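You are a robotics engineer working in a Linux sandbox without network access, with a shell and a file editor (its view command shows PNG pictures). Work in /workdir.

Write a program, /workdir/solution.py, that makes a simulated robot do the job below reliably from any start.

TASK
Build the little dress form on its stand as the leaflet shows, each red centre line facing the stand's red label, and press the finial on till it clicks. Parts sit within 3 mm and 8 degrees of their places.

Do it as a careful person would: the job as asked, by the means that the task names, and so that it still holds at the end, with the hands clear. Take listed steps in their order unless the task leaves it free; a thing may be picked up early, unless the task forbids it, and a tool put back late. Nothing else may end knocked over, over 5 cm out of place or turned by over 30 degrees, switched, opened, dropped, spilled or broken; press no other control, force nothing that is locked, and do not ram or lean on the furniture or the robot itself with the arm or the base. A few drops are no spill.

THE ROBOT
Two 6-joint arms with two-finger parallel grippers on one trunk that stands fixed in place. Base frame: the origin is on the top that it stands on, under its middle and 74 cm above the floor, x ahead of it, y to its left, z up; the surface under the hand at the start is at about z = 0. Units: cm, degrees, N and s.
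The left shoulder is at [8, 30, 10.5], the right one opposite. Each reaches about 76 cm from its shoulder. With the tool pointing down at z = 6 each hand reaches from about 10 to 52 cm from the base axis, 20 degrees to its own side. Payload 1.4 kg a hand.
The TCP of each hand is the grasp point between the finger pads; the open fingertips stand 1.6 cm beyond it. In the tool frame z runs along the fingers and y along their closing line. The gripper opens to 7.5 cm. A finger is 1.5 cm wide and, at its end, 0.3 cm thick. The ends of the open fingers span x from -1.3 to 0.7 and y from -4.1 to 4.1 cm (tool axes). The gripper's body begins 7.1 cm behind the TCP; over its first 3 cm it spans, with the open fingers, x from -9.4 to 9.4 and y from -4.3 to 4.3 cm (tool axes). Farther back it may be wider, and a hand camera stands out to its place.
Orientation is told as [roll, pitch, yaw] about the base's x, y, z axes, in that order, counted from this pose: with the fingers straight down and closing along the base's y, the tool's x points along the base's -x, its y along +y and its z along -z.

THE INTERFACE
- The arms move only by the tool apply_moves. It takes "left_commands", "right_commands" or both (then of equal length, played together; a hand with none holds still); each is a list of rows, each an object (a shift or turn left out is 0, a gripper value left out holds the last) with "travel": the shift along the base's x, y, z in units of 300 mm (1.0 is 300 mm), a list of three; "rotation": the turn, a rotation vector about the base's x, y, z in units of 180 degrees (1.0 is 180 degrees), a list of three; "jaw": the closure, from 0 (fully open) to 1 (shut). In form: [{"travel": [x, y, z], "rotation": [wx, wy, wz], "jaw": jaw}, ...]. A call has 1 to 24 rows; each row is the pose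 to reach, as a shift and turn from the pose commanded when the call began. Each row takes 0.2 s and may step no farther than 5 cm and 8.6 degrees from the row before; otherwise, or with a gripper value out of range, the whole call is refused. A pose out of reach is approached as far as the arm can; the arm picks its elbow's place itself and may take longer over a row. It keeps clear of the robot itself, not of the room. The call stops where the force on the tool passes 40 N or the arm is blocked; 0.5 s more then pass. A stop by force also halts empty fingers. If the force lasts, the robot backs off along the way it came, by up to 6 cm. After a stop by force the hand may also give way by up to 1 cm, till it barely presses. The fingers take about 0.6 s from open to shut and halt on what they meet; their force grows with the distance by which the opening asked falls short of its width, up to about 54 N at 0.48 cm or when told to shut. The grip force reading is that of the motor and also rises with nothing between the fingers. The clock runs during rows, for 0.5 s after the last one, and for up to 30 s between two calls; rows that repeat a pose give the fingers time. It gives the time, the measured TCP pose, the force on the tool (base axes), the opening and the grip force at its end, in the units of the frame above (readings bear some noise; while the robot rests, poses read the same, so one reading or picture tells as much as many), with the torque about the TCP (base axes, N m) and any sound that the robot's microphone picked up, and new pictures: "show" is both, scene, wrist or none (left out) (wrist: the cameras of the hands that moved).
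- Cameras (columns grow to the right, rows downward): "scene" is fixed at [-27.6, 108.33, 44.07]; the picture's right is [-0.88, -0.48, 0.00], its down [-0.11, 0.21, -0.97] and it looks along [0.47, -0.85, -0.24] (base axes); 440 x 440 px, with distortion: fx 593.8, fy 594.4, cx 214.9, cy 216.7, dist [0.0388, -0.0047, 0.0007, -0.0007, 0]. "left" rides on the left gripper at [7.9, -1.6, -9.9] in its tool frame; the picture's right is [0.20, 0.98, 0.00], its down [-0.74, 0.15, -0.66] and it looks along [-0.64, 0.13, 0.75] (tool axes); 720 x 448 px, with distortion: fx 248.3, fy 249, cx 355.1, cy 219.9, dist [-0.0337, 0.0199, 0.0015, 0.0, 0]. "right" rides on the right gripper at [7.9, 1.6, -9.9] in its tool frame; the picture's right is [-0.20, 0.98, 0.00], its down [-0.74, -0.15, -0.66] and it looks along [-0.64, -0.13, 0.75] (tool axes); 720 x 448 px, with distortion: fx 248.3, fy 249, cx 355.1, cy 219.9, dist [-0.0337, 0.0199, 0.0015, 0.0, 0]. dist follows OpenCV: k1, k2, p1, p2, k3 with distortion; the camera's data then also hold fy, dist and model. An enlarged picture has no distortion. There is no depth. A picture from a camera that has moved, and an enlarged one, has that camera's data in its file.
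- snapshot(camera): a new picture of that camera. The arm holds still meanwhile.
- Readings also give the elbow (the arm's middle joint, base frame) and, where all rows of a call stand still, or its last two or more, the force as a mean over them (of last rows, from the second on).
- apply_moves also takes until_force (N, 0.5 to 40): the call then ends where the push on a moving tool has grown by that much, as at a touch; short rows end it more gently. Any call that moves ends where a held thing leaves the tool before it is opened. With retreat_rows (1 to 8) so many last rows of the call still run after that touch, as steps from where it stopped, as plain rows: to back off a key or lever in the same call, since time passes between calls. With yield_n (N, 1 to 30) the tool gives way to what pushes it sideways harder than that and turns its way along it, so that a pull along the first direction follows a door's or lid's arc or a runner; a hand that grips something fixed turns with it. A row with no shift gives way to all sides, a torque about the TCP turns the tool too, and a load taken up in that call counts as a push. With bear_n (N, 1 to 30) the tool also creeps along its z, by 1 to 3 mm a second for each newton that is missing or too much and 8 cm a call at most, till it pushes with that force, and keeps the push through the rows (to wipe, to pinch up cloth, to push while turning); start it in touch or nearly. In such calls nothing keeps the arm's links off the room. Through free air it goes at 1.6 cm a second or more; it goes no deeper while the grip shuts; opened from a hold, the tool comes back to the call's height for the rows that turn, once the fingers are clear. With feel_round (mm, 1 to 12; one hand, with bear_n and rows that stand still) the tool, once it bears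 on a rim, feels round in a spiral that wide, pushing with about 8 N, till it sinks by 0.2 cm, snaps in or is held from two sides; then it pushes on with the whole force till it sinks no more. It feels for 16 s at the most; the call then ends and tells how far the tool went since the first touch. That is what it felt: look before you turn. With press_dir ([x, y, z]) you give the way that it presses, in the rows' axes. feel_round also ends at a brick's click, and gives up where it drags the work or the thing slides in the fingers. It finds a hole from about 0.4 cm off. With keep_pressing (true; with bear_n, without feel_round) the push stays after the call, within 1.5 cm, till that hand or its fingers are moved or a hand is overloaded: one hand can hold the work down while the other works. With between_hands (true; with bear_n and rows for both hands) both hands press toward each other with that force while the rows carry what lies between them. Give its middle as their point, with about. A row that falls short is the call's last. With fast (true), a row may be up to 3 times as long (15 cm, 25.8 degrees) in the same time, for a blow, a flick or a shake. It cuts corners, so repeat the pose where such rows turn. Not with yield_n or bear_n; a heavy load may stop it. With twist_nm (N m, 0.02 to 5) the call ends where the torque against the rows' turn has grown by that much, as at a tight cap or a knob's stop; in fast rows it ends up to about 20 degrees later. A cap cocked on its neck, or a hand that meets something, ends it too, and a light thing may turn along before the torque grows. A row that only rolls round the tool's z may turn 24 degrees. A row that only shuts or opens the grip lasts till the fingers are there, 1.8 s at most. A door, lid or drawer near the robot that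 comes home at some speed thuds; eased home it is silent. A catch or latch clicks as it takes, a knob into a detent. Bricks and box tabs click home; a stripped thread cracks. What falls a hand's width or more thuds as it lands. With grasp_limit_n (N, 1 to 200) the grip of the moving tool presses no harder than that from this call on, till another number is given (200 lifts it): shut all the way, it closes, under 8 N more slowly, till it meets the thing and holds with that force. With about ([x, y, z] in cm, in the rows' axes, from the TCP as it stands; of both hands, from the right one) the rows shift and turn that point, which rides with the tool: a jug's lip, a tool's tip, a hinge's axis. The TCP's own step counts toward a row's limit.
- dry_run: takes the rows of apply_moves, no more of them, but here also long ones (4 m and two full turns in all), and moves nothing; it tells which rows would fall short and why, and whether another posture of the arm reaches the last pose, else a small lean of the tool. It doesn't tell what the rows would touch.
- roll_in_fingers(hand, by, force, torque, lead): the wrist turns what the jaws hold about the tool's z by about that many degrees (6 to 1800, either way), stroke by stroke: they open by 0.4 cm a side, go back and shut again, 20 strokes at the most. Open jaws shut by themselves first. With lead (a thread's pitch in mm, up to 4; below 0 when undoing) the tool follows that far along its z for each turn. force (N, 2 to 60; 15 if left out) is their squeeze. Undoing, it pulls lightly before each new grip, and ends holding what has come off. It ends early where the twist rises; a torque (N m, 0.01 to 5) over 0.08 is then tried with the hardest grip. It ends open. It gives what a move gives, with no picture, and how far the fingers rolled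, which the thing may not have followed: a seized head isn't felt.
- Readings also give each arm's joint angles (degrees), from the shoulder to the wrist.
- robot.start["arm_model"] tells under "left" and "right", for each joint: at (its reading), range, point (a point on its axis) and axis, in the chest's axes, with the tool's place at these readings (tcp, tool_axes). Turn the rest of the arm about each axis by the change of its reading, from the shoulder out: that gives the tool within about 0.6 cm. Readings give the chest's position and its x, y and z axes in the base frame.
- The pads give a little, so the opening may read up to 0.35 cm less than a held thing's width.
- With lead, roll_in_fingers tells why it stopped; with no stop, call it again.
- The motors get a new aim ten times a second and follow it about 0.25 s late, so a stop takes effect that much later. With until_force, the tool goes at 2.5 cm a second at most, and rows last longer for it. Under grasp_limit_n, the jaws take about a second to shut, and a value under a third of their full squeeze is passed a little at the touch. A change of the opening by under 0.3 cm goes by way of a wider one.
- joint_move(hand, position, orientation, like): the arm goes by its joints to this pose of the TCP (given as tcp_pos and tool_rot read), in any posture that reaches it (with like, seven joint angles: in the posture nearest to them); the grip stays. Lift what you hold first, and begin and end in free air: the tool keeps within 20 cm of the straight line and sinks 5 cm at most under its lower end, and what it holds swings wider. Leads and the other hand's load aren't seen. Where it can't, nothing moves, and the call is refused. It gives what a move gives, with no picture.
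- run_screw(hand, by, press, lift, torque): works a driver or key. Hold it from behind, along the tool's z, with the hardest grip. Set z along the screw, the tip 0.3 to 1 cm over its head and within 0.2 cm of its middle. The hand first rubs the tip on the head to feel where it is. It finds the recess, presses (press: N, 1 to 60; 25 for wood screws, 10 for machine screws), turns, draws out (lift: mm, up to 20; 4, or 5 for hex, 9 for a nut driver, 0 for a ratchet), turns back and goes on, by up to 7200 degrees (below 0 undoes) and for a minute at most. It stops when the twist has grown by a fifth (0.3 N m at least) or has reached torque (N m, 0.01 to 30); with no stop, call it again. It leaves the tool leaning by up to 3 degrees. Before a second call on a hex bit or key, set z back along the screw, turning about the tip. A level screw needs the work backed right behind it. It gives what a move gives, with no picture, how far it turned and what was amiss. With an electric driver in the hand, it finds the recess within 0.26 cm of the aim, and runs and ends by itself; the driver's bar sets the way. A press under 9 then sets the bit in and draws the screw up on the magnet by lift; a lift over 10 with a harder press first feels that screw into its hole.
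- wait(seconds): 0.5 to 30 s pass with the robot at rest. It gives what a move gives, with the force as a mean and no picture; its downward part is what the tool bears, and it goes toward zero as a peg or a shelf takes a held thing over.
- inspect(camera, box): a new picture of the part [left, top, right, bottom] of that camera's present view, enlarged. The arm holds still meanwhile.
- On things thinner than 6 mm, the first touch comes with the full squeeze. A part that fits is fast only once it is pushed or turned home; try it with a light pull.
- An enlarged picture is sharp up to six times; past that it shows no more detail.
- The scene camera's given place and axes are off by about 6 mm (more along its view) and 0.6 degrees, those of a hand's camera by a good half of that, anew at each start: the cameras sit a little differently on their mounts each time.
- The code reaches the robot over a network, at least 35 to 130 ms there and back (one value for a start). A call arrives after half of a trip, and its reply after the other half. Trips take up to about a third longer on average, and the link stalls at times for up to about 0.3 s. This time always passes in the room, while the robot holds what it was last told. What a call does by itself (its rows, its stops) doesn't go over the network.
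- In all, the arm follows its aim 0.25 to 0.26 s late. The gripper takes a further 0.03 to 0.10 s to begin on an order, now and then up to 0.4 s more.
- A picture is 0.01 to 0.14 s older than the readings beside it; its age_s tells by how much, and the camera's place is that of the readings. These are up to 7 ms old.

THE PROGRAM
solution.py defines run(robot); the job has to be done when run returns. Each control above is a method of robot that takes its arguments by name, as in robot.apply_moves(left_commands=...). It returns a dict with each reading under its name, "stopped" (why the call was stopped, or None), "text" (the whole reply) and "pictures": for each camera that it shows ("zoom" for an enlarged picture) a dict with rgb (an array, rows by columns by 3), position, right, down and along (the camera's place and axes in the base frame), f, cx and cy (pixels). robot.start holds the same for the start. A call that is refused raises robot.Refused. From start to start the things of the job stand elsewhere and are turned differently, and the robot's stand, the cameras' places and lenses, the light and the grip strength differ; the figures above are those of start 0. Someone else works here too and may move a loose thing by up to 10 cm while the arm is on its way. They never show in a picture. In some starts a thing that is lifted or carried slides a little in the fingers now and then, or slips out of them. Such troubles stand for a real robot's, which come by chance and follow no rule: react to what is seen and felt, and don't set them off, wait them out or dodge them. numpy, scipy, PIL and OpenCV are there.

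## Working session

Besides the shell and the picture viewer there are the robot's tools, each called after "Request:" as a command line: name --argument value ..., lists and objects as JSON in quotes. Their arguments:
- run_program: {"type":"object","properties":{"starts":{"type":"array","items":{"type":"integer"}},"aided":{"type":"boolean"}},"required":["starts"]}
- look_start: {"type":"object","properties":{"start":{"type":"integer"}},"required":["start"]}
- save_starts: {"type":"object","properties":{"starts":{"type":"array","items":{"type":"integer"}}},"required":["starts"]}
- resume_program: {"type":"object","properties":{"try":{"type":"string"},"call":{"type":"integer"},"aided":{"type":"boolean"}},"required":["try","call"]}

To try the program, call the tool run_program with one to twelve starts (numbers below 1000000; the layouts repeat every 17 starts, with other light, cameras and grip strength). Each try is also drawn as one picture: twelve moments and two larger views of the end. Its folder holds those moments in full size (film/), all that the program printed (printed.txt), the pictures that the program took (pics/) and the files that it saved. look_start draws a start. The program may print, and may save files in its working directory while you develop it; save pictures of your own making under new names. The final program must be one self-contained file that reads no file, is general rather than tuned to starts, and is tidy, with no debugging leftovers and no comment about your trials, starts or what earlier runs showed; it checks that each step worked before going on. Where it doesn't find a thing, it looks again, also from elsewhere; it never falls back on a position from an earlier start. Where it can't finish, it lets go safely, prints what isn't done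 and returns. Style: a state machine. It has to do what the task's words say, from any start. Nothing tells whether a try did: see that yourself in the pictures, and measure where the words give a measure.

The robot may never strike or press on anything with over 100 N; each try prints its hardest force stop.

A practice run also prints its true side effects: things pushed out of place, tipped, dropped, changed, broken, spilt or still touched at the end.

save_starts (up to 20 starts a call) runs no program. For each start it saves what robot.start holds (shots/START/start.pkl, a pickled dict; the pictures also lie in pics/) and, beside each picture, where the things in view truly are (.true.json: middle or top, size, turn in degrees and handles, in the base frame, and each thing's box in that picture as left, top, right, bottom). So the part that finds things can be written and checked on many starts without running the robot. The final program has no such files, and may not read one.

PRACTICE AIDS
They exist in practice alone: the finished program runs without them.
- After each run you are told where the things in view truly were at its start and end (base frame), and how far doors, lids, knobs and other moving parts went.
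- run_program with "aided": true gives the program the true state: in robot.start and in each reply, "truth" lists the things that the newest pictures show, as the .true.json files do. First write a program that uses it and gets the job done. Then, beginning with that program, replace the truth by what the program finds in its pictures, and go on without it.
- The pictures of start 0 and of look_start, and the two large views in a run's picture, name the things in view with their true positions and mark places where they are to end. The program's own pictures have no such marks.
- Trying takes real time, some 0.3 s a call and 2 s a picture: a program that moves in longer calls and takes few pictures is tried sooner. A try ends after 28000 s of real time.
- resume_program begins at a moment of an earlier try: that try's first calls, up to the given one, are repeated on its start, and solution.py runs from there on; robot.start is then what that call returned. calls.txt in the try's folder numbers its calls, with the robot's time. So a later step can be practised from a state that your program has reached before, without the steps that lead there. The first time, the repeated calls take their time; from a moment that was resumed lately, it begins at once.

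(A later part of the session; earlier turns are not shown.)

```bash
cd /workdir && cat src/a_geom.py src/d_parts.py src/f_room.py
```

```text
"""Builds the little dress form on its stand.

Lengths are in cm and angles in degrees unless a name says otherwise; a pose is a 4 x 4 matrix.
The readings of the arms are some degrees off, so every hand camera is located on the grid of the
project board, the arms are calibrated from that, and parts are measured by fitting their outlines.
"""
import collections
import copy
import enum
import functools
import itertools

import cv2
import numpy as np
from scipy import ndimage
from scipy.sparse.csgraph import dijkstra
from scipy.spatial import ConvexHull
from scipy.spatial.distance import cdist
from scipy.spatial.transform import Rotation

# ---------------------------------------------------------------- poses

EX, EY, EZ = np.eye(3)
HANDS = ('left', 'right')
SIDE = {'left': 1, 'right': -1}
OTHER = {'left': 'right', 'right': 'left'}
FINGERS_DOWN = np.diag([-1.0, 1.0, -1.0])


def spin(w):
    """Rotation matrix of a rotation vector in radians."""
    return cv2.Rodrigues(np.asarray(w, float))[0]


def spin_vector(R):
    return Rotation.from_matrix(R).as_rotvec()


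def rx(a):
    return spin(np.radians(a) * EX)


def ry(a):
    return spin(np.radians(a) * EY)


def rz(a):
    return spin(np.radians(a) * EZ)


def pose(p=(0, 0, 0), R=None):
    T = np.eye(4)
    T[:3, 3] = p
    if R is not None:
        T[:3, :3] = R
    return T


def inverse(T):
    return pose(-T[:3, :3].T @ T[:3, 3], T[:3, :3].T)


def carry(T, points):
    return np.asarray(points, float) @ T[:3, :3].T + T[:3, 3]


def shifted(T, d):
    return pose(T[:3, 3] + d, T[:3, :3])


def lifted(T, height):
    raised = T.copy()
    raised[..., 2, 3] += height
    return raised


def nudged(T, d):
    """The pose turned about its own origin by d[:3] (radians) and shifted by d[3:], in base axes."""
    return pose(T[:3, 3] + d[3:], spin(d[:3]) @ T[:3, :3])


def difference(A, B):
    """The nudge that takes pose B to pose A."""
    return np.r_[spin_vector(A[:3, :3] @ B[:3, :3].T), A[:3, 3] - B[:3, 3]]


def apart(A, B):
    """Distance and angle between two poses."""
    d = difference(A, B)
    return np.linalg.norm(d[3:]), np.degrees(np.linalg.norm(d[:3]))


def unit(v):
    return v / np.maximum(np.linalg.norm(v, axis=-1, keepdims=True), 1e-12)


def wrap(a):
    return (a + 180) % 360 - 180


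def yaw_of(T):
    return np.degrees(np.arctan2(T[1, 0] - T[0, 1], T[0, 0] + T[1, 1]))


def lean_of(T):
    return np.degrees(np.arccos(np.clip(T[2, 2], -1, 1)))


def aim(heading, tilt):
    """Tool axes: closing line level, fingers swung from straight down towards the heading."""
    return rz(heading) @ ry(-tilt) @ FINGERS_DOWN


def turn_between(a, b):
    axis = np.cross(a, b)
    return spin(unit(axis) * np.arctan2(np.linalg.norm(axis), a @ b))


# ---------------------------------------------------------------- the arms' kinematics

JOINT_LOW = np.array([-148.0, -88, 2, -88, 2, -118])
JOINT_HIGH = np.array([173.0, 118, 175, 88, 178, 118])
UPPER_ARM, FOREARM, FOREARM_KINK, WRIST, HAND, HAND_OFFSET = 26.4, 25.22, 13.76, 7.54, 16.48, 4.4
TURRET = np.array([6.0, 30.0, 10.5])


def forward(hand, q):
    """The tool's pose, and the places of shoulder, elbow, wrist, knuckle and wrist motor."""
    side = SIDE[hand]
    R = rz(-side * q[0])
    fore, tip = np.radians([q[1] + q[2] - FOREARM_KINK, q[1]])
    shoulder = TURRET * [1, side, 1] + 2 * R[:, 0]
    elbow = shoulder + UPPER_ARM * R @ [np.sin(tip), 0, np.cos(tip)]
    wrist = elbow + FOREARM * R @ [np.sin(fore), 0, np.cos(fore)]
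    R = R @ ry(q[1] + q[2] + q[3] - 180)
    knuckle = wrist - WRIST * R[:, 2]
    joints = np.array([shoulder, elbow, wrist, knuckle, knuckle + 5 * R[:, 0]])
    R = R @ rx(side * (q[4] - 90)) @ rz(side * q[5])
    return pose(knuckle - R @ [HAND_OFFSET, 0, HAND], R @ FINGERS_DOWN), joints


def joints_for(hand, T, stretch=0.96):
    """Joint angles for one tool pose or a stack of them; NaN where the arm is too short."""
    side = SIDE[hand]
    W = T[..., :3, 3] - HAND_OFFSET * T[..., :3, 0] - HAND * T[..., :3, 2] - TURRET * [1, side, 1]
    turn = np.arctan2(W[..., 1], W[..., 0])
    c, s = np.cos(turn)[..., None], np.sin(turn)[..., None]
    M = T[..., :3, :3] * np.diag(FINGERS_DOWN)
    out, across, up = c * M[..., 0, :] + s * M[..., 1, :], c * M[..., 1, :] - s * M[..., 0, :], M[..., 2, :]
    pitch = np.arctan2(out[..., 2], up[..., 2])
    r = np.hypot(W[..., 0], W[..., 1]) - 2 + WRIST * np.sin(pitch)
    z = W[..., 2] + WRIST * np.cos(pitch)
    cosine = (r * r + z * z - UPPER_ARM ** 2 - FOREARM ** 2) / (2 * UPPER_ARM * FOREARM)
    bend = np.arccos(np.where(np.abs(cosine) < stretch, np.clip(cosine, -1, 1), np.nan))
    lift = np.arctan2(r, z) - np.arctan2(FOREARM * np.sin(bend), UPPER_ARM + FOREARM * np.cos(bend))
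    q = np.stack([-side * turn, lift, bend, pitch - lift - bend, -side * np.arcsin(np.clip(across[..., 2], -1, 1)),
                  side * np.arctan2(across[..., 0], across[..., 1])], -1)
    return np.degrees(q) + [0, 0, FOREARM_KINK, 180 - FOREARM_KINK, 90, 0]


def joint_room(q):
    """Degrees left to the nearest joint stop."""
    return np.nan_to_num(np.minimum(q - JOINT_LOW, JOINT_HIGH - q).min(-1), nan=-99.0)


class ArmModel:
    """Maps motor readings to the true poses of camera and fingers; learns from located pictures."""
    SPREAD = np.r_[[2.5] * 6, [0.4] * 4, [2.0, 2.0, 0.5], [1.0, 1.0, 2.0], [0.35] * 3, [0.8, 0.8, 1.5]]
    REST = np.array([0.0, 10, 80, 65])
    NOISE = np.r_[np.radians([0.1] * 3), [0.045] * 3]

    def __init__(self, hand, mount):
        self.hand = hand
        self.mount = mount
        self.eye = mount
        self.foot = TURRET * [1, SIDE[hand], 0]
        self.errors = np.zeros(len(self.SPREAD))
        self.covariance = np.diag(self.SPREAD ** 2)
        self.sightings = []

    def camera(self, q, errors=None):
        e = self.errors if errors is None else errors
        bent = q + e[:6]
        bent[1:5] += e[6:10] * np.radians(q[1:5] - np.r_[self.REST[1:], 90])
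        T = forward(self.hand, bent)[0] @ pose(e[16:19], spin(np.radians(e[19:22]))) @ self.mount
        return pose(self.foot + e[10:13], spin(np.radians(e[13:16]))) @ shifted(T, -self.foot)

    def tool(self, q):
        return self.camera(q) @ inverse(self.eye)

    def joints(self, T):
        """Motor angles that truly bring the fingers to T."""
        read = T
        for _ in range(3):
            q = joints_for(self.hand, read)
            if np.isnan(q).any():
                return q
            read = read @ inverse(self.tool(q)) @ T
        return joints_for(self.hand, read)

    def slopes(self, q):
        T = self.camera(q)
        return np.array([difference(self.camera(q, self.errors + step), T)
                         for step in np.eye(len(self.errors)) * 1e-3]).T / 1e-3

    def doubt(self, q):
        """Covariance of the predicted camera pose."""
        J = self.slopes(q)
        return J @ self.covariance @ J.T + np.diag(self.NOISE ** 2)

    def learn(self, q, T, covariance):
        weight = np.linalg.inv(covariance + np.diag(self.NOISE ** 2))
        self.sightings.append([q, T, weight, self.slopes(q)])
        early = len(self.sightings) < 8
        for _ in range(2 if early else 1):
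            H = np.diag(self.SPREAD ** -2.0)
            g = -H @ self.errors
            for sighting in self.sightings:
                if early:
                    sighting[3] = self.slopes(sighting[0])
                at, seen, W, J = sighting
                r = difference(seen, self.camera(at))
                W = W if early else W / max(1, r @ W @ r / 15)
                H += J.T @ W @ J
                g += J.T @ W @ r
            self.covariance = np.linalg.inv(H)
            self.errors = self.errors + self.covariance @ g

    def rebase(self, T):
        """Takes what was learnt over into a frame that differs a little by T."""
        self.errors[10:13] = carry(T, self.foot + self.errors[10:13]) - self.foot
        self.errors[15] += yaw_of(T)
        for sighting in self.sightings:
            sighting[1] = T @ sighting[1]


# ---------------------------------------------------------------- the kit's parts
# A part's frame has its origin in the middle of its foot, x across its width and its front towards -y.

def turned(rows, paint, rims=(True, True)):
    return Loft([(z, r, r, r) for z, r in rows], paint, rims=rims)


def section(rows, band, tenon, socket, solids=(), lines=()):
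    """A cloth section with its red centre line, its black tape, the tenon on top and the socket below."""
    body = Loft(rows, CLOTH, 2.43)
    marks = [CentreLine(body), Wires([body.girth(band) * [1.005, 1.008, 1]], (0, 0, 0.085), BLACK),
             opening(*socket, 0, -1, CLOTH)]
    return Shape([body, box(*tenon, rows[-1][0], rows[-1][0] + 1.17, WOOD), *solids], marks + list(lines))


def neck_shape():
    body = Loft([(z, a, b, b) for z, a, b in
                 [(0, 1.65, 1.43), (0.29, 1.5, 1.4), (0.72, 1.42, 1.37), (1.45, 1.33, 1.33), (2.41, 1.31, 1.31)]], CLOTH)
    pin = turned([(2.41, 0.3), (3.71, 0.3), (3.87, 0.18)], METAL, (False, True))
    return Shape([body, pin], [CentreLine(body), opening(0.725, 0.475, 0, -1, CLOTH)])


def arm_shape():
    body = Loft([(z, a, b, b, x) for z, a, b, x in
                 [(0, 1.06, 1.15, 0.11), (2, 1.11, 1.22, 0.045), (3.5, 1.13, 1.275, 0), (5, 1.13, 1.335, -0.02),
                  (6, 1.13, 1.36, -0.05), (6.5, 1.03, 1.275, -0.17), (6.9, 0.81, 1.06, -0.33), (7.1, 0.54, 0.67, -0.5),
                  (7.2, 0.24, 0.25, -0.5)]], CLOTH, rims=(True, False))
    return Shape([body, box(0.465, 0.495, 5.84, 6.06, METAL, -1.365), box(0.13, 0.485, 4.63, 5.84, METAL, -1.7)])


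def cage_shape():
    around = np.linspace(0, 2 * np.pi, 17)
    low, high = (np.c_[4.1 * np.cos(around), 2.55 * np.sin(around), np.full(17, z)] for z in (0.23, 2.8))
    wires = [Wires([low, high], 0.14, SHINY), Wires([(low[i], high[i]) for i in range(0, 16, 2)], 0.11, METAL),
             Wires([([0, 0, 2.78], high[i]) for i in range(0, 16, 4)], 0.13, SHINY)]
    holes = [opening(0.525, 0.525, 2.95, 1, METAL), opening(0.525, 0.525, 2.26, -1, METAL)]
    return Shape([box(1.105, 1.105, 2.26, 2.95, METAL)], wires + holes,
                 bulk=[Loft([(0.05, 4.25, 2.7, 2.7), (2.95, 4.25, 2.7, 2.7)], METAL)])


SHAPES = {
    'stand': Shape([Loft([(0, 5.8, 4.62, 4.62), (0.73, 5.8, 4.65, 4.65), (1.3, 5.28, 4.08, 4.08)], DARK, 2.95, (True, False)),
                    box(0.985, 0.985, 1.3, 3.95, DARK)],
                   [opening(0.52, 0.52, 3.95, 1, DARK), box(2.26, 0.74, 1.31, 1.32, RED, 0, -3.21).edges[0]]),
    'holder': Shape([box(2, 2, 0, 2.17, WOOD)], [opening(0.6, 0.6, 2.17, 1, WOOD)]),
    'pole': Shape([box(0.473, 0.473, 0, 6.3, METAL), box(0.89, 0.89, 6.3, 6.78, METAL), box(0.473, 0.473, 6.78, 9.6, METAL)]),
    'cage': cage_shape(),
    'hip': section([(0, 4.31, 2.67, 2.75), (0.56, 4.43, 2.72, 2.88), (1.13, 4.49, 2.73, 2.98), (2.25, 4.49, 2.69, 3.04),
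                    (2.81, 4.48, 2.67, 3.06), (3.38, 4.43, 2.62, 3.03), (3.94, 4.3, 2.57, 2.88), (4.5, 4.13, 2.53, 2.71),
                    (5.06, 3.9, 2.47, 2.53), (5.63, 3.66, 2.39, 2.36)], 2.21, (1.18, 0.575), (0.525, 0.525)),
    'waist': section([(0, 3.66, 2.39, 2.36), (0.55, 3.46, 2.33, 2.23), (1.06, 3.26, 2.26, 2.11), (1.61, 3.17, 2.22, 2.06),
                      (2.16, 3.21, 2.26, 2.09), (2.67, 3.3, 2.33, 2.15), (3.22, 3.41, 2.42, 2.21)],
                     1.61, (1.18, 0.575), (1.225, 0.625)),
    'bust': section([(0, 3.41, 2.41, 2.21), (0.73, 3.59, 2.7, 2.3), (1.45, 3.78, 3.0, 2.38), (2.03, 3.88, 3.23, 2.45),
                     (2.61, 3.99, 3.36, 2.49), (3.19, 4.1, 3.31, 2.51), (3.77, 4.2, 3.03, 2.51), (4.35, 4.26, 2.77, 2.5),
                     (4.93, 4.31, 2.43, 2.39), (5.44, 4.34, 2.15, 2.27), (5.95, 4.02, 1.89, 2.05), (6.38, 3.36, 1.68, 1.81),
                     (6.82, 2.32, 1.5, 1.56), (7.25, 1.58, 1.38, 1.39)], 2.72, (0.67, 0.43), (1.225, 0.625),
                    [box(0.42, 0.793, 4.06, 5.205, METAL, x) for x in (-4.68, 4.68)],
                    [opening(0.192, 0.55, 5.205, 1, METAL, x) for x in (-4.67, 4.67)]),
    'arm': arm_shape(),
    'neck': neck_shape(),
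    'plate': Shape([turned([(0, 1.505), (0.8, 1.505)], METAL)], [bore(0.415, 0, -1, METAL), bore(0.415, 0.8, 1, METAL)]),
    'finial': Shape([turned([(0, 0.9), (0.8, 0.905), (1.1, 0.65), (1.52, 1.06), (1.68, 1.16), (2.42, 1.145), (2.62, 0.99),
                             (3.02, 0.25)], WOOD, (True, False))], [bore(0.41, 0, -1, WOOD)]),
}

# Height, back edge, and the inner and outer face of a finger, in the tool's frame.
FINGER = [(1.6, -0.55, 0.0, 0.27), (-0.7, -2.6, 0.06, 0.69), (-3.3, -5.0, 0.25, 1.69), (-5.2, -9.8, 0.3, 2.6), (-6.4, -9.8, 0.3, 2.6)]
FINGER_FRONT = 0.6


def finger_blocks(gap, levels, swell=0.0):
    def drawn(P):
        return (np.abs(P[:, 2:] - [level[0] for level in FINGER[1:]]) > 0.01).all(1)
    return [Block([(x, side * (gap / 2 + y), z + swell) for z, back, inner, outer in pair
                   for x in (back - swell, FINGER_FRONT + swell) for y in (inner - swell, outer + swell)], BLACK, drawn)
            for side in (-1, 1) for pair in zip(levels, levels[1:])]


@functools.lru_cache(maxsize=200)
def gripper_shape(hand, gap, swell=0.0, camera=True):
    body = [box(5.7, 5.4, -8.8, -6.2, BLACK, -4.2), box(4.2, 3.2, -12.5, -8.8, BLACK, -5.4), box(3.2, 3.2, -18, -12.5, BLACK, -4.4)]
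    stalk = [box(5.7, 1.5, -13, -8.5, BLACK, 4.4, -1.6 * SIDE[hand])] if camera else []
    return Shape(finger_blocks(gap, FINGER, swell) + body + stalk)

# ---------------------------------------------------------------- keeping clear of things

TRAVEL_MARGIN = 1.6
WORK_MARGIN = 0.4
OVER_PARTS = 8.8
LEVERS = np.array([60.0, 60, 50, 30, 25, 14])
MAST = np.array([[0, 0, 2.5, 5.6], [0, 0, 8.5, 4.4]] + [[-0.36 * h, 0, 11 + h, 2.4] for h in range(0, 60, 3)])


def link_balls(joints):
    """Spheres that cover an arm from its foot to the wrist."""
    shoulder, elbow, wrist, knuckle, motor = joints
    centres = [np.linspace(shoulder * [1, 1, 0.4], shoulder, 2), np.linspace(shoulder, elbow, 8)[1:],
               np.linspace(elbow, wrist, 8)[1:], [knuckle, motor]]
    return np.c_[np.concatenate(centres), [5.5] * 2 + [5.2] + [5] * 6 + [5] * 2 + [3.8] * 5 + [4.2] * 2]


def foot_gap(hand, P):
    """How far points are from the space that the robot keeps clear round an arm's foot plate and turret."""
    local = np.abs(P - TURRET * [1, SIDE[hand], 0])
    beyond = local - [2.7, 10.1, 4.2]
    plate = np.linalg.norm(beyond.clip(0), axis=1) + beyond.max(1).clip(None, 0) - 1
    return np.minimum(plate, np.maximum(np.hypot(local[:, 0], local[:, 1]) - 6.15, local[:, 2] - 8.9))


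class Posture:
    """An arm at some joint angles, with its load, as an obstacle."""

    def __init__(self, hand, q, gap, load=None):
        T, joints = forward(hand, q)
        self.balls = link_balls(joints)
        self.things = [Thing('gripper', gripper_shape(hand, round(gap, 1)), T)] + ([load.moved(T @ load.pose)] if load else [])


def cruising(hand, q, gap, load):
    """Joint angles that lift the hand and its load straight up over all loose parts, leaning it no more than needed."""
    T = forward(hand, q)[0]
    skin = gripper_shape(hand, round(gap, 1)).skin[::3]
    if load is not None:
        skin = np.r_[skin, carry(load.pose, load.shape.skin[::3])]
    for lean in range(0, 60, 5):
        leaning = pose(T[:3, 3], rz(-SIDE[hand] * q[0]) @ ry(-lean) @ rz(SIDE[hand] * q[0]) @ T[:3, :3])
        rise = OVER_PARTS + TRAVEL_MARGIN + 0.6 - carry(leaning, skin)[:, 2].min()
        if rise < 0.3 and lean == 0:
            break
        raised = joints_for(hand, shifted(leaning, rise * EZ))
        if joint_room(raised) > 5:
            return raised
    return q


def backing_off(q, room):
    """Steps out of a tight place, each in the direction that gains most room."""
    steps = np.degrees(np.diag(1.6 / LEVERS))
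    for _ in range(4):
        if room(q) > TRAVEL_MARGIN + 1:
            return
        slope = np.array([room(q + 0.3 * step) - room(q - 0.3 * step) for step in steps])
        q = np.clip(q + unit(slope) @ steps, JOINT_LOW + 3, JOINT_HIGH - 3)
        yield q


def drawn_in(q):
    """The arm drawn back towards its foot, by halves and in full."""
    back = np.r_[min(q[0], 55), -22, 96, 66, 90, q[5]]
    return [(q + back) / 2, back]


def way_is_free(a, b, margins, room):
    """Whether the straight way in joint space keeps the margin, or near its ends what room there is."""
    length = np.linalg.norm(np.radians(b - a) * LEVERS)
    done = 0.0
    while done < length:
        margin = min(TRAVEL_MARGIN, margins[0] + 0.1 * done, margins[1] + 0.1 * (length - done))
        spare = room(a + (b - a) * done / length) - margin
        if spare < 0:
            return False
        done += np.clip(spare, 0.8, 3.0)
    return True


class Room:
    """The board, the things on the table, how high those may be that aren't found yet, and where the arms stand."""

    def __init__(self):
        self.board = None
        self.things = []
        self.unseen = 11.0
        self.arms = {}
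        self.random = np.random.default_rng(1)

    def inside_board(self, P):
        """How far within the board's border the points lie."""
        return (BOARD_HALF - np.abs((P - self.board[:3, 3]) @ self.board[:3, :2])).min(-1)

    def floor(self, P):
        return np.where(self.inside_board(P) > -0.15, BOARD_TOP, 0.0)

    def leaflet_gap(self, P):
        """Distance to the slope of the leaflet that stands behind the board."""
        behind = (P - self.board[:3, 3]) @ self.board[:3, 0] - BOARD_HALF[0] - 1.0
        return np.maximum(0.9 * (0.45 * P[:, 2] - behind), P[:, 2] - 28)

    def table_cells(self, centre, radius, step):
        """A grid of places round the centre at which a part could stand."""
        steps = np.arange(-radius, radius + 0.01, step)
        cells = np.array(list(itertools.product(centre[0] + steps, centre[1] + steps, [0])))
        cells[:, 2] = self.floor(cells)
        feet = cdist(cells[:, :2], TURRET[:2] * [[0, 0], [1, 1], [1, -1]]).min(1)
        free = (feet > 6) & (cells[:, 0] > -10) & (np.abs(cells[:, 1]) < 60) & (self.leaflet_gap(cells) > 0.5)
        return cells[free & (np.linalg.norm(cells[:, :2] - centre[:2], axis=1) <= radius)]

    def clearance(self, hand, q, gap, load=None, above=0.0, ignore=(), other=None, enough=4.0):
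        """The least room around an arm at joint angles q and around its load, which are to stay above a height."""
        own = Posture(hand, q, gap, load)
        balls, movers = own.balls, own.things
        skins = [carry(mover.pose, mover.shape.skin[::3]) for mover in movers]
        gaps = [(skin[:, 2] - self.floor(skin)).min() + spare for skin, spare in zip(skins, (0.35, 0.5))]
        gaps += [(balls[2:, 2] - balls[2:, 3]).min() - 1, (balls[-2, :3] - balls[1, :3]) @ rz(-SIDE[hand] * q[0])[:, 0] - 2]
        skin = np.concatenate(skins)
        gaps += [skin[:, 2].min() - max(above, self.unseen) + 0.5, self.leaflet_gap(skin).min() - 0.3,
                 (self.leaflet_gap(balls[:, :3]) - balls[:, 3]).min() - 1]
        other = other or self.arms[OTHER[hand]]
        fixed = np.r_[MAST, other.balls + [0, 0, 0, 2]]
        near = np.r_[fixed, balls[1:7] - [0, 0, 0, 1.6]]
        gaps += [(cdist(skin, near[:, :3]) - near[:, 3]).min() - 0.4, foot_gap(hand, skins[0]).min() - 0.1,
                 (cdist(balls[2:, :3], fixed[:, :3]) - balls[2:, 3:] - fixed[:, 3]).min()]
        for thing in [*self.things, *other.things]:
            if min(gaps) < 0:
                break
            if thing in ignore:
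                continue
            middle, spare = thing.middle, 2.0 * (thing in other.things)
            close = np.linalg.norm(balls[:, :3] - middle, axis=1) - balls[:, 3] < thing.shape.radius + enough
            close[:2] = False
            near = [m for m in movers if np.linalg.norm(m.middle - middle) < m.shape.radius + thing.shape.radius + enough]
            if close.any() or near:
                points = carry(thing.pose, thing.shape.skin)
                gaps += [mover.gap(points).min() - spare for mover in near]
                gaps += [(cdist(points[::3], balls[close, :3]) - balls[close, 3]).min() - 0.5 - spare] if close.any() else []
        return min(gaps)

    def route(self, hand, start, goal, gap, load=None, effort=3):
        """Joint waypoints from start to goal, where possible higher than any loose part; None if there is no way."""
        if np.isnan(goal).any() or self.clearance(hand, goal, gap, load) < 0:
            return None
        stops = [start, cruising(hand, start, gap, load), cruising(hand, goal, gap, load), goal]
        if apart(forward(hand, start)[0], forward(hand, goal)[0])[0] > 5:
            ways = [self.search(hand, a, b, lambda q: self.clearance(hand, q, gap, load, above), load, min(effort, tries))
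                    for a, b, above, tries in zip(stops, stops[1:], (0, OVER_PARTS, 0), (0, 2, 0))]
            if all(ways):
                return [start] + [q for way in ways for q in way[1:]]
        return self.search(hand, start, goal, lambda q: self.clearance(hand, q, gap, load), load, effort)

    def search(self, hand, start, goal, room, load, effort):
        """A lazy roadmap search in joint space."""
        def lean(q):
            return 0 if load is None else lean_of(forward(hand, q)[0] @ load.pose)

        nodes, margins = [start, goal], [min(TRAVEL_MARGIN, room(q) - 0.25) for q in (start, goal)]
        if margins[1] < -0.25:
            return None
        most_lean = max(lean(start), lean(goal)) + 50
        known = {}
        for size in (0, 25, 60, 120)[:effort + 1]:
            if size == 25:
                ways_out = [q for end in (start, goal) for q in [*backing_off(end, room), *drawn_in(end)]]
                nodes += [q for q in ways_out if room(q) > 0.3 and lean(q) < most_lean]
                margins += [min(TRAVEL_MARGIN, room(q) - 0.25) for q in nodes[2:]]
            for _ in range(12 * size):
                if len(nodes) >= size:
                    break
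                q = start + (goal - start) * np.clip(self.random.uniform(-0.3, 1.3), 0, 1)
                scatter = self.random.normal(size=6) * [12, 12, 12, 10, 6, 6] + [0, -14, 0, 0, 0, 0]
                q = q + scatter * self.random.uniform(0.3, 1 + size / 80)
                q = np.clip(q, JOINT_LOW + 8, np.minimum(JOINT_HIGH - 8, [150, 90, 160, 90, 170, 110]))
                if q[2] > 40 and lean(q) < most_lean and room(q) > TRAVEL_MARGIN + 0.5:
                    nodes.append(q)
                    margins.append(TRAVEL_MARGIN)
            cost = cdist(*[np.array(nodes) * [1, 1, 1, 0.6, 0.5, 0.3]] * 2) + 6
            for _ in range(1 + 3 * size):
                for (i, j), free in known.items():
                    cost[i, j] = cost[j, i] = cost[i, j] * free
                before = dijkstra(cost, indices=1, return_predecessors=True)[1]
                if before[0] < 0:
                    break
                path = [0]
                while path[-1] != 1:
                    path.append(before[path[-1]])
                for i, j in zip(path, path[1:]):
                    if (i, j) not in known:
                        known[i, j] = way_is_free(nodes[i], nodes[j], (margins[i], margins[j]), room)
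                    if not known[i, j]:
                        break
                else:
                    return [nodes[i] for i in path]
        return None
```

```bash
cd /workdir && cat src/g_rig.py src/k_eyes.py
```

```text
# ---------------------------------------------------------------- driving the robot

FULL_GAP = 7.5


class Trouble(Exception):
    """A step didn't work out."""


def parked(hand):
    return pose([22, SIDE[hand] * 47, 24], aim(SIDE[hand] * 20, 30))


def between(A, B, step):
    """Poses along the straight line from A to B."""
    distance, angle = apart(B, A)
    count = int(max(distance / step, angle / (2.4 * step))) + 1
    return [nudged(A, difference(B, A) * i / count) for i in range(count + 1)]


class Arm:
    """One arm with its hand and camera. Poses given to it are true poses, not motor readings."""

    def __init__(self, rig, hand):
        self.rig, self.hand, self.room = rig, hand, rig.room
        picture = rig.robot.start['pictures'][hand]
        self.model = ArmModel(hand, inverse(self.reading) @ stated_pose(picture))
        self.cast = self.colour_cast(Lens(picture))
        self.load = self.anchor = None

    @property
    def other(self):
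        return self.rig.arms[OTHER[self.hand]]

    @property
    def reading(self):
        turn = Rotation.from_euler('xyz', self.rig.readings[self.hand + '_tool_rot'], degrees=True)
        return pose(self.rig.readings[self.hand + '_tcp_pos'], turn.as_matrix() @ FINGERS_DOWN)

    @property
    def motors(self):
        return joints_for(self.hand, self.reading, 9)

    @property
    def gap(self):
        return self.rig.readings[self.hand + '_finger_gap']

    @property
    def force(self):
        return np.array(self.rig.readings[self.hand + '_force'])

    @property
    def tool(self):
        return self.model.tool(self.motors)

    def carried(self):
        return self.load.moved(self.tool @ self.load.pose)

    def has_dropped(self):
        return self.load is not None and self.gap < 0.3

    def posture(self, T):
        return Posture(self.hand, joints_for(self.hand, T, 9), self.gap, self.load)

    def can_reach(self, T, spare=3.0):
        return joint_room(joints_for(self.hand, T)) > -6 and joint_room(self.model.joints(T)) > spare

    def reading_for(self, T):
        q = self.model.joints(T)
        if np.isnan(q).any():
            raise Trouble('a pose is out of reach')
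        return forward(self.hand, q)[0]

    def call(self, rows, **options):
        reply = self.rig.note(self.rig.robot.apply_moves(**{self.hand + '_commands': rows}, **options))
        return reply.get('stopped')

    def play(self, poses, **options):
        """Runs the motors through the poses, the first being the present one; tells why it stopped short."""
        for first in range(0, len(poses) - 1, 24):
            steps = [difference(T, poses[first]) for T in poses[first + 1:first + 25]]
            rows = [{'travel': (d[3:] / 30).tolist(), 'rotation': (d[:3] / np.pi).tolist()} for d in steps]
            stopped = self.call(rows, **options)
            if stopped:
                return stopped
        return None

    def slide(self, T, step=1.5, **options):
        return self.play(between(self.reading, self.reading_for(T), step), **options)

    def settle(self, T, tolerance, **options):
        """Closes in on a nearby pose until the readings agree with it."""
        for _ in range(3):
            distance, angle = apart(self.tool, T)
            if distance < tolerance and angle < 8 * tolerance or self.slide(T, 0.5, **options) or self.force[2] > 8:
                return

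    def raise_by(self, height):
        if height > 0.2 and self.can_reach(lifted(self.tool, height), 0):
            self.slide(lifted(self.tool, height), 0.6)

    def follow(self, waypoints):
        """Goes along joint waypoints at an even pace, with a soft start and end."""
        fine = [forward(self.hand, a + (b - a) * t)[0] for a, b in zip(waypoints, waypoints[1:])
                for t in np.linspace(0, 1, int(np.abs(b - a).max() / 0.7) + 2)[1:]]
        steps = [apart(a, b) for a, b in zip(fine, fine[1:])]
        length = np.cumsum([0] + [max(distance, angle / 1.9) for distance, angle in steps])
        pace, marks = 2.6 if self.load else 3.3, [0.0]
        while marks[-1] < length[-1]:
            marks.append(marks[-1] + min(pace, 0.8 + 0.6 * marks[-1], 0.6 + 0.4 * (length[-1] - marks[-1])))
        poses = [self.reading]
        for i in np.minimum(np.searchsorted(length, marks[1:] or [0]), len(fine) - 1):
            poses += between(poses[-1], self.reading_for(fine[i]), 3.5)[1:]
        return self.play(poses)

    def travel(self, T, effort=3):
        """Goes round everything to the pose; False where there is no way."""
        self.rig.update_room()
        start, goal = joints_for(self.hand, self.tool, 9), joints_for(self.hand, T)
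        waypoints = self.room.route(self.hand, start, goal, self.gap, self.load, effort)
        if waypoints is None:
            return False
        stopped = self.follow(waypoints)
        if stopped or apart(self.tool, T)[0] > 2.5:
            raise Trouble(f'the {self.hand} arm was held up on its way ({stopped})')
        return True

    def climb(self):
        """Goes up over all loose parts."""
        return self.travel(forward(self.hand, cruising(self.hand, joints_for(self.hand, self.tool, 9), self.gap, self.load))[0], 1)

    def open_to(self, gap, **options):
        self.call([{'jaw': float(np.clip(1 - gap / FULL_GAP, 0, 1))}] * 3, **options)

    def screen(self, own):
        return Thing('gripper', gripper_shape(self.hand, round(self.gap, 1), 0.12, not own), self.tool)

    def shot_of(self, lens, at, doubt):
        links = [arm.posture(arm.tool).balls for arm in (self, self.other)]
        screens = [self.other.screen(False), Balls(np.concatenate([MAST, links[0][:9], links[1]]))]
        shot = Shot(lens, at, doubt, self.screen(True).moved(inverse(self.model.eye)), screens)
        shot.motors = self.motors
        return shot

    def colour_cast(self, lens):
        """How the camera tints the neutral grey of the fingers."""
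        points = Shape(finger_blocks(self.gap, FINGER[1:4], -0.25)).skin
        tones = np.median(sample(lens.tones(2.0), lens.pixels(carry(inverse(self.model.mount), points))), 0)
        return tones - tones.mean()

    def find_fingers(self, lens):
        """Measures where the camera truly sits, from the outline of the fingers."""
        fingers = Thing('fingers', Shape(finger_blocks(self.gap, FINGER[:3])), np.eye(4), spread(0.01, 0.001))
        shot = Shot(lens, self.model.mount, spread(0.35, 0.35))
        fit([fingers], [shot], reaches=(1.2, 0.6, 0.3, 0.15))
        if support(fingers, [shot])[0] > 0.45:
            self.model.eye = shot.pose
            return True
        return False

    def snapshot(self, picture=None):
        """A whole picture, which is also the anchor for enlarged ones."""
        picture = picture or self.rig.note(self.rig.robot.snapshot(camera=self.hand))['pictures'][self.hand]
        shot = self.shot_of(Lens(picture, self.cast), self.model.camera(self.motors), self.model.doubt(self.motors))
        if self.room.board is not None:
            self.locate(shot)
        self.anchor = copy.copy(shot)
        return shot

    def locate(self, shot):
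        """Places the camera of a whole picture; where that shows the grid, it also improves the calibration."""
        at, doubt = self.model.camera(shot.motors), self.model.doubt(shot.motors)
        located = locate_on_board(shot.lens, at, doubt, self.room.board)
        if located:
            self.model.learn(shot.motors, *located)
            gain = doubt @ np.linalg.inv(doubt + located[1])
            at, doubt = nudged(at, gain @ difference(located[0], at)), doubt - gain @ doubt + spread(0.03, 0.01)
        shot.pose, shot.doubt, shot.located = at, doubt, bool(located)

    def camera(self):
        """The camera's present pose and its covariance, carried on from the last picture where that is near."""
        q, anchor = self.motors, self.anchor
        away = np.abs(q - anchor.motors).max()
        if away > 8:
            return self.model.camera(q), self.model.doubt(q)
        return (nudged(self.model.camera(q), difference(anchor.pose, self.model.camera(anchor.motors))),
                anchor.doubt + spread(min(0.1, 0.3 * away), min(0.045, 0.15 * away)))

    def error_in(self, shot):
        """What takes a pose as this camera's picture has it to the pose as the arm's readings would have it."""
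        return self.tool @ self.model.eye @ inverse(shot.pose)

    def zoom(self, points):
        """An enlarged picture that takes in the points."""
        lens = self.anchor.lens
        uv = np.clip(lens.pixels(carry(inverse(self.camera()[0]), points)), 0, lens.size)
        half = lens.size / 2 * np.clip(((uv.max(0) - uv.min(0) + 16) / lens.size).max(), 1 / 6, 0.9)
        centre = np.clip((uv.max(0) + uv.min(0)) / 2, half, lens.size - half)
        corners = [int(v) for v in (*(centre - half), *(centre + half))]
        picture = self.rig.note(self.rig.robot.inspect(camera=self.hand, box=corners))['pictures']['zoom']
        return self.shot_of(Lens(picture, self.cast), *self.camera())


class Rig:
    """The robot with its latest readings."""

    def __init__(self, robot):
        self.robot = robot
        self.readings = dict(robot.start)
        self.heard = ''
        self.room = Room()
        self.arms = {hand: Arm(self, hand) for hand in HANDS}

    @property
    def holder(self):
        return next((arm for arm in self.arms.values() if arm.load), None)

    def note(self, reply):
        self.readings.update(reply)
        self.heard += f" {reply.get('heard') or ''}".rstrip()
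        if any(arm.has_dropped() for arm in self.arms.values()):
            raise Trouble('the part has left the fingers')
        return reply

    def pause(self, seconds=0.5):
        self.note(self.robot.wait(seconds=seconds))

    def update_room(self):
        for hand, arm in self.arms.items():
            self.room.arms[hand] = arm.posture(arm.tool)

    def park(self, arm):
        """Takes an empty hand out of the way, if need be after the other one."""
        def go(mover):
            return mover.load or apart(mover.tool, parked(mover.hand))[0] < 3 or mover.travel(parked(mover.hand))

        if not (go(arm) or go(arm.other) and go(arm)):
            raise Trouble(f'the {arm.hand} arm finds no way out')

    def recentre(self, shots):
        """Moves the board, and all that was measured on it, so that the fingers are on the whole where they are read."""
        pairs = [(arm.model.tool(q), forward(arm.hand, q)[0]) for arm in self.arms.values() for q, *_ in arm.model.sightings]
        true, read = (np.array(poses)[:, :2, 3] @ [1, 1j] for poses in zip(*pairs))
        turn = np.angle(np.vdot(true - true.mean(), read - read.mean()))
        shift = read.mean() - true.mean() * np.exp(1j * turn)
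        T = pose([shift.real, shift.imag, 0], spin(turn * EZ))
        self.room.board = T @ self.room.board
        for arm in self.arms.values():
            arm.model.rebase(T)
        for shot in [*shots, *(arm.anchor for arm in self.arms.values())]:
            shot.pose = T @ shot.pose

# ---------------------------------------------------------------- keeping track of things

# Everything that is to be found, in the order in which it is looked for.
KIT = ('stand', 'holder', 'hip', 'bust', 'waist', 'cage', 'pole', 'first arm', 'second arm', 'neck', 'finial', 'plate')

# Nearly round parts show their turn only by a small mark, so they are also fitted from these other turns.
VAGUE_TURNS = {'arm': (-28, -14, 14, 28), 'neck': (-18, -9, 9, 18)}

Attempt = collections.namedtuple('Attempt', 'merit share part bases cameras')


def points_of(thing, every=5):
    return carry(thing.pose, thing.shape.skin[::every])


def shows_turn(thing, shots):
    """Whether anything is in view that tells how the part is turned about its axis; of an arm, only the hook does."""
    if thing.kind == 'arm':
        return sum((shot.outline(thing)[2] == METAL).sum() for shot in shots) > 10
    return thing.kind not in ('plate', 'finial')


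def turned_like(at, model):
    return at @ pose(R=rz(-yaw_of(inverse(model) @ at)))


class Eyes:
    """Knows where the things of the kit are, and keeps that in step with what the cameras show."""

    def __init__(self, planner):
        self.planner, self.rig, self.room = planner, planner.rig, planner.room
        self.parts = {}
        self.last_seen = {}
        self.doubted = []

    @property
    def missing(self):
        return [name for name in KIT if name not in self.parts]

    def forget(self, name):
        self.last_seen[name] = thing = self.parts.pop(name)
        if thing in self.room.things:
            self.room.things.remove(thing)

    def calibrate(self):
        """Finds the fingers and the board, and returns the pictures taken for that."""
        arms, taken = list(self.rig.arms.values()), []
        for arm in arms:
            picture = self.rig.robot.start['pictures'][arm.hand]
            arm.find_fingers(Lens(picture, arm.cast))
            taken.append((arm, arm.snapshot(picture)))
        for turn in (0, 35, -30):
            for arm in arms:
                start = arm.tool
                way = [start, lifted(start @ pose(R=ry(-22)), 6)] if turn == 0 else [start]
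                arm.follow([joints_for(arm.hand, T, 9) for T in [*way, lookout(arm.hand, turn)]])
                self.rig.pause()
                taken.append((arm, arm.snapshot()))
                if arm.model.eye is arm.model.mount:
                    arm.find_fingers(taken[-1][1].lens)
            self.room.board = find_board([shot for _, shot in taken])
            if self.room.board is not None:
                for arm, shot in taken[::-1]:
                    arm.locate(shot)
                if all(arm.model.sightings for arm in arms):
                    break
        if not any(arm.model.sightings for arm in arms):
            self.room.board = None
            raise Trouble('the project board is nowhere to be seen')
        self.rig.recentre([shot for _, shot in taken])
        return taken

    def free_arms(self, place):
        """The arms that hold nothing, the one on that side first."""
        return sorted((arm for arm in self.rig.arms.values() if not arm.load), key=lambda arm: -SIDE[arm.hand] * place[1])

    def look_round(self, scout, arm, looks):
        self.rig.park(arm.other)
        return [(arm, shot) for shot in (scout.look(arm) for _ in range(looks)) if shot]

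    def survey(self, taken):
        """Looks over the whole table with both hands and finds what it can."""
        scout = Scout(self.planner, self.room.board[:3, 3], 45, [shot for _, shot in taken])
        for arm in self.rig.arms.values():
            taken = taken + self.look_round(scout, arm, 5)
        for arm, shot in taken:
            if not shot.located:
                arm.locate(shot)
        self.rig.recentre(scout.shots)
        finder = Finder(self.room, self.room.board[:3, 3], 58)
        for shot in scout.shots:
            finder.add(shot)
        self.identify(finder)
        return scout, finder

    def search(self, centre, radius, looks, tools=None):
        """Looks round a place, with one free hand after the other, until nothing is missing."""
        arms = self.free_arms(centre)
        for arm in arms:
            arm.climb()
        self.room.unseen = 10.5
        scout, finder = tools or (Scout(self.planner, centre, radius), Finder(self.room, centre, radius + 10))
        for arm in arms:
            for _, shot in self.look_round(scout, arm, looks):
                finder.add(shot)
            self.identify(finder)
            if not self.missing:
                break

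    def identify(self, finder):
        """Finds missing things in the finder's pictures: first those that surely stand there, then others by a closer look."""
        for thorough in (False, True):
            for name in self.missing:
                for thing, share in itertools.islice(finder.find(kind_of(name), thorough), 3 if thorough else 1):
                    if self.holds_up(thing) if thorough else share > SURE:
                        self.parts[name] = thing
                        self.room.things.append(thing)
                        log('   found', name, thing)
                        break
        if not self.missing:
            self.room.unseen = 0.0

    def holds_up(self, thing):
        """Whether an enlarged picture from close by bears a find out."""
        arm = self.free_arms(thing.middle)[0]
        self.rig.park(arm.other)
        self.look_from(arm, self.planner.viewpoints(arm, points_of(thing), [arm.other.tool], []))
        return self.confirm(thing, arm, SURE) is not None and all(
            np.linalg.norm(thing.middle - known.middle) > 2 for known in self.room.things if known.kind == thing.kind)

    def look_from(self, arm, views):
        """Takes a picture from the first of the poses that the arm gets to, or else from where it is; tells which."""
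        arrived = any(arm.travel(T, 1) for T in views)
        if not arrived:
            log('   no viewpoint', len(views))
        self.rig.pause()
        arm.snapshot()
        return arrived

    def refit(self, thing, shots, starts, doubt, base=None):
        """Fits a thing, and its base with it, from one start after the other until it shows plainly; tells the support."""
        others = [other for other in self.room.things if other not in (thing, base)]

        def attempt(at, reach, handicap=0):
            part, cameras = thing.moved(at, doubt(thing.moved(at), reach)), [copy.copy(shot) for shot in shots]
            bases = [base.moved(base.pose, spread([0.3, 0.3, 1], [0.16 * reach] * 2 + [0.03]))] if base else []
            fit([part, *bases], cameras, others, [r for r in (1.2, 0.8, 0.45, 0.2, 0.1) if r <= reach])
            share, merit = support(part, cameras, others + bases)
            return Attempt(merit - handicap, share, part, bases, cameras)

        attempts = []
        for late, (at, reach) in enumerate(starts):
            fresh = [attempt(at, reach, late)]
            part = copy.copy(fresh[0].part)
            if face_front(part, fresh[0].cameras, others + fresh[0].bases):
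                fresh.append(attempt(part.pose, reach, late - 4))
            attempts += fresh + [attempt(option.part.pose @ pose(R=rz(turn)), 0.5, late + 5 + abs(turn) / 6)
                                 for option in fresh for turn in VAGUE_TURNS.get(thing.kind, ())]
            best = max(attempts, key=lambda option: (option.share > PRESENT, option.merit))
            if late and best.share > PLAIN:
                break
        if not shows_turn(thing, best.cameras) and not shows_turn(best.part, best.cameras):
            best.part.pose = turned_like(best.part.pose, thing.pose)
        log('      refit', thing.kind, '%.2f' % best.share, [best.part, *best.bases], best.cameras, others)
        if best.share > PRESENT:
            for known, fitted in zip([*shots, thing, base], [*best.cameras, best.part, *best.bases]):
                known.pose = fitted.pose
        return best.share

    def confirm(self, thing, arm, enough=PRESENT):
        """Measures a loose part from close by; tells the error of the arm's pose there, or None if the part is gone."""
        shot = arm.zoom(points_of(thing))
        starts = [(thing.pose, 0.5), (thing.pose, 1.2)]
        if self.refit(thing, [shot], starts, lambda part, reach: loose_doubt(self.room, part, 8 * reach, 0.6 * reach)) > enough:
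            return arm.error_in(shot)
        return None

    def measure_load(self, arm, shots, base=None):
        """Measures how the part lies in the fingers, even if it has slid; tells the error of the arm's pose, or None."""
        held, tool = arm.carried(), arm.tool
        slides = [pose([x, 0, z], ry(turn)) for x, z, turn in
                  [(0, 0, 0), (0, 0.8, 0), (0, 0, 14), (0, 0, -14), (0.8, 0.3, 0), (-0.8, 0.3, 0), (0, 0.5, 28), (0, 0.5, -28)]]
        starts = [(held.pose, 0.5), (held.pose, 0.8)] + [(tool @ slide @ arm.load.pose, 1.2) for slide in slides]
        for shot in shots:
            shot.doubt = shot.doubt + spread(0.1, 0.05)
        if self.refit(held, shots, starts, lambda part, width: spread(6 * width ** 2, 0.5 * width ** 2), base) <= PRESENT:
            return None
        error = arm.error_in(shots[0])
        arm.load.pose = inverse(tool) @ error @ held.pose
        return error

    def check_round(self, shot):
        """The names of the things that the picture should show and doesn't."""
        edges, gone = EdgeMap(shot), []
        screens = self.room.things + [arm.carried() for arm in self.rig.arms.values() if arm.load]
        for name, thing in self.parts.items():
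            if thing in self.room.things and np.linalg.norm(thing.middle - shot.eye) < 36 and self.doubted.count(name) < 2:
                in_view = shot.sees(points_of(thing), [other for other in screens if other is not thing]).mean()
                (hits,), (total,) = edges.match(thing.kind, thing.pose[None], 0.6)
                if in_view > 0.75 and total > 0.7 and thing.pose[2, 3] < 4 and name != 'holder':
                    log('      round', name, '%.2f' % (hits / total))
                    if hits < 0.2 * total:
                        gone.append(name)
        self.doubted += gone
        return gone
```

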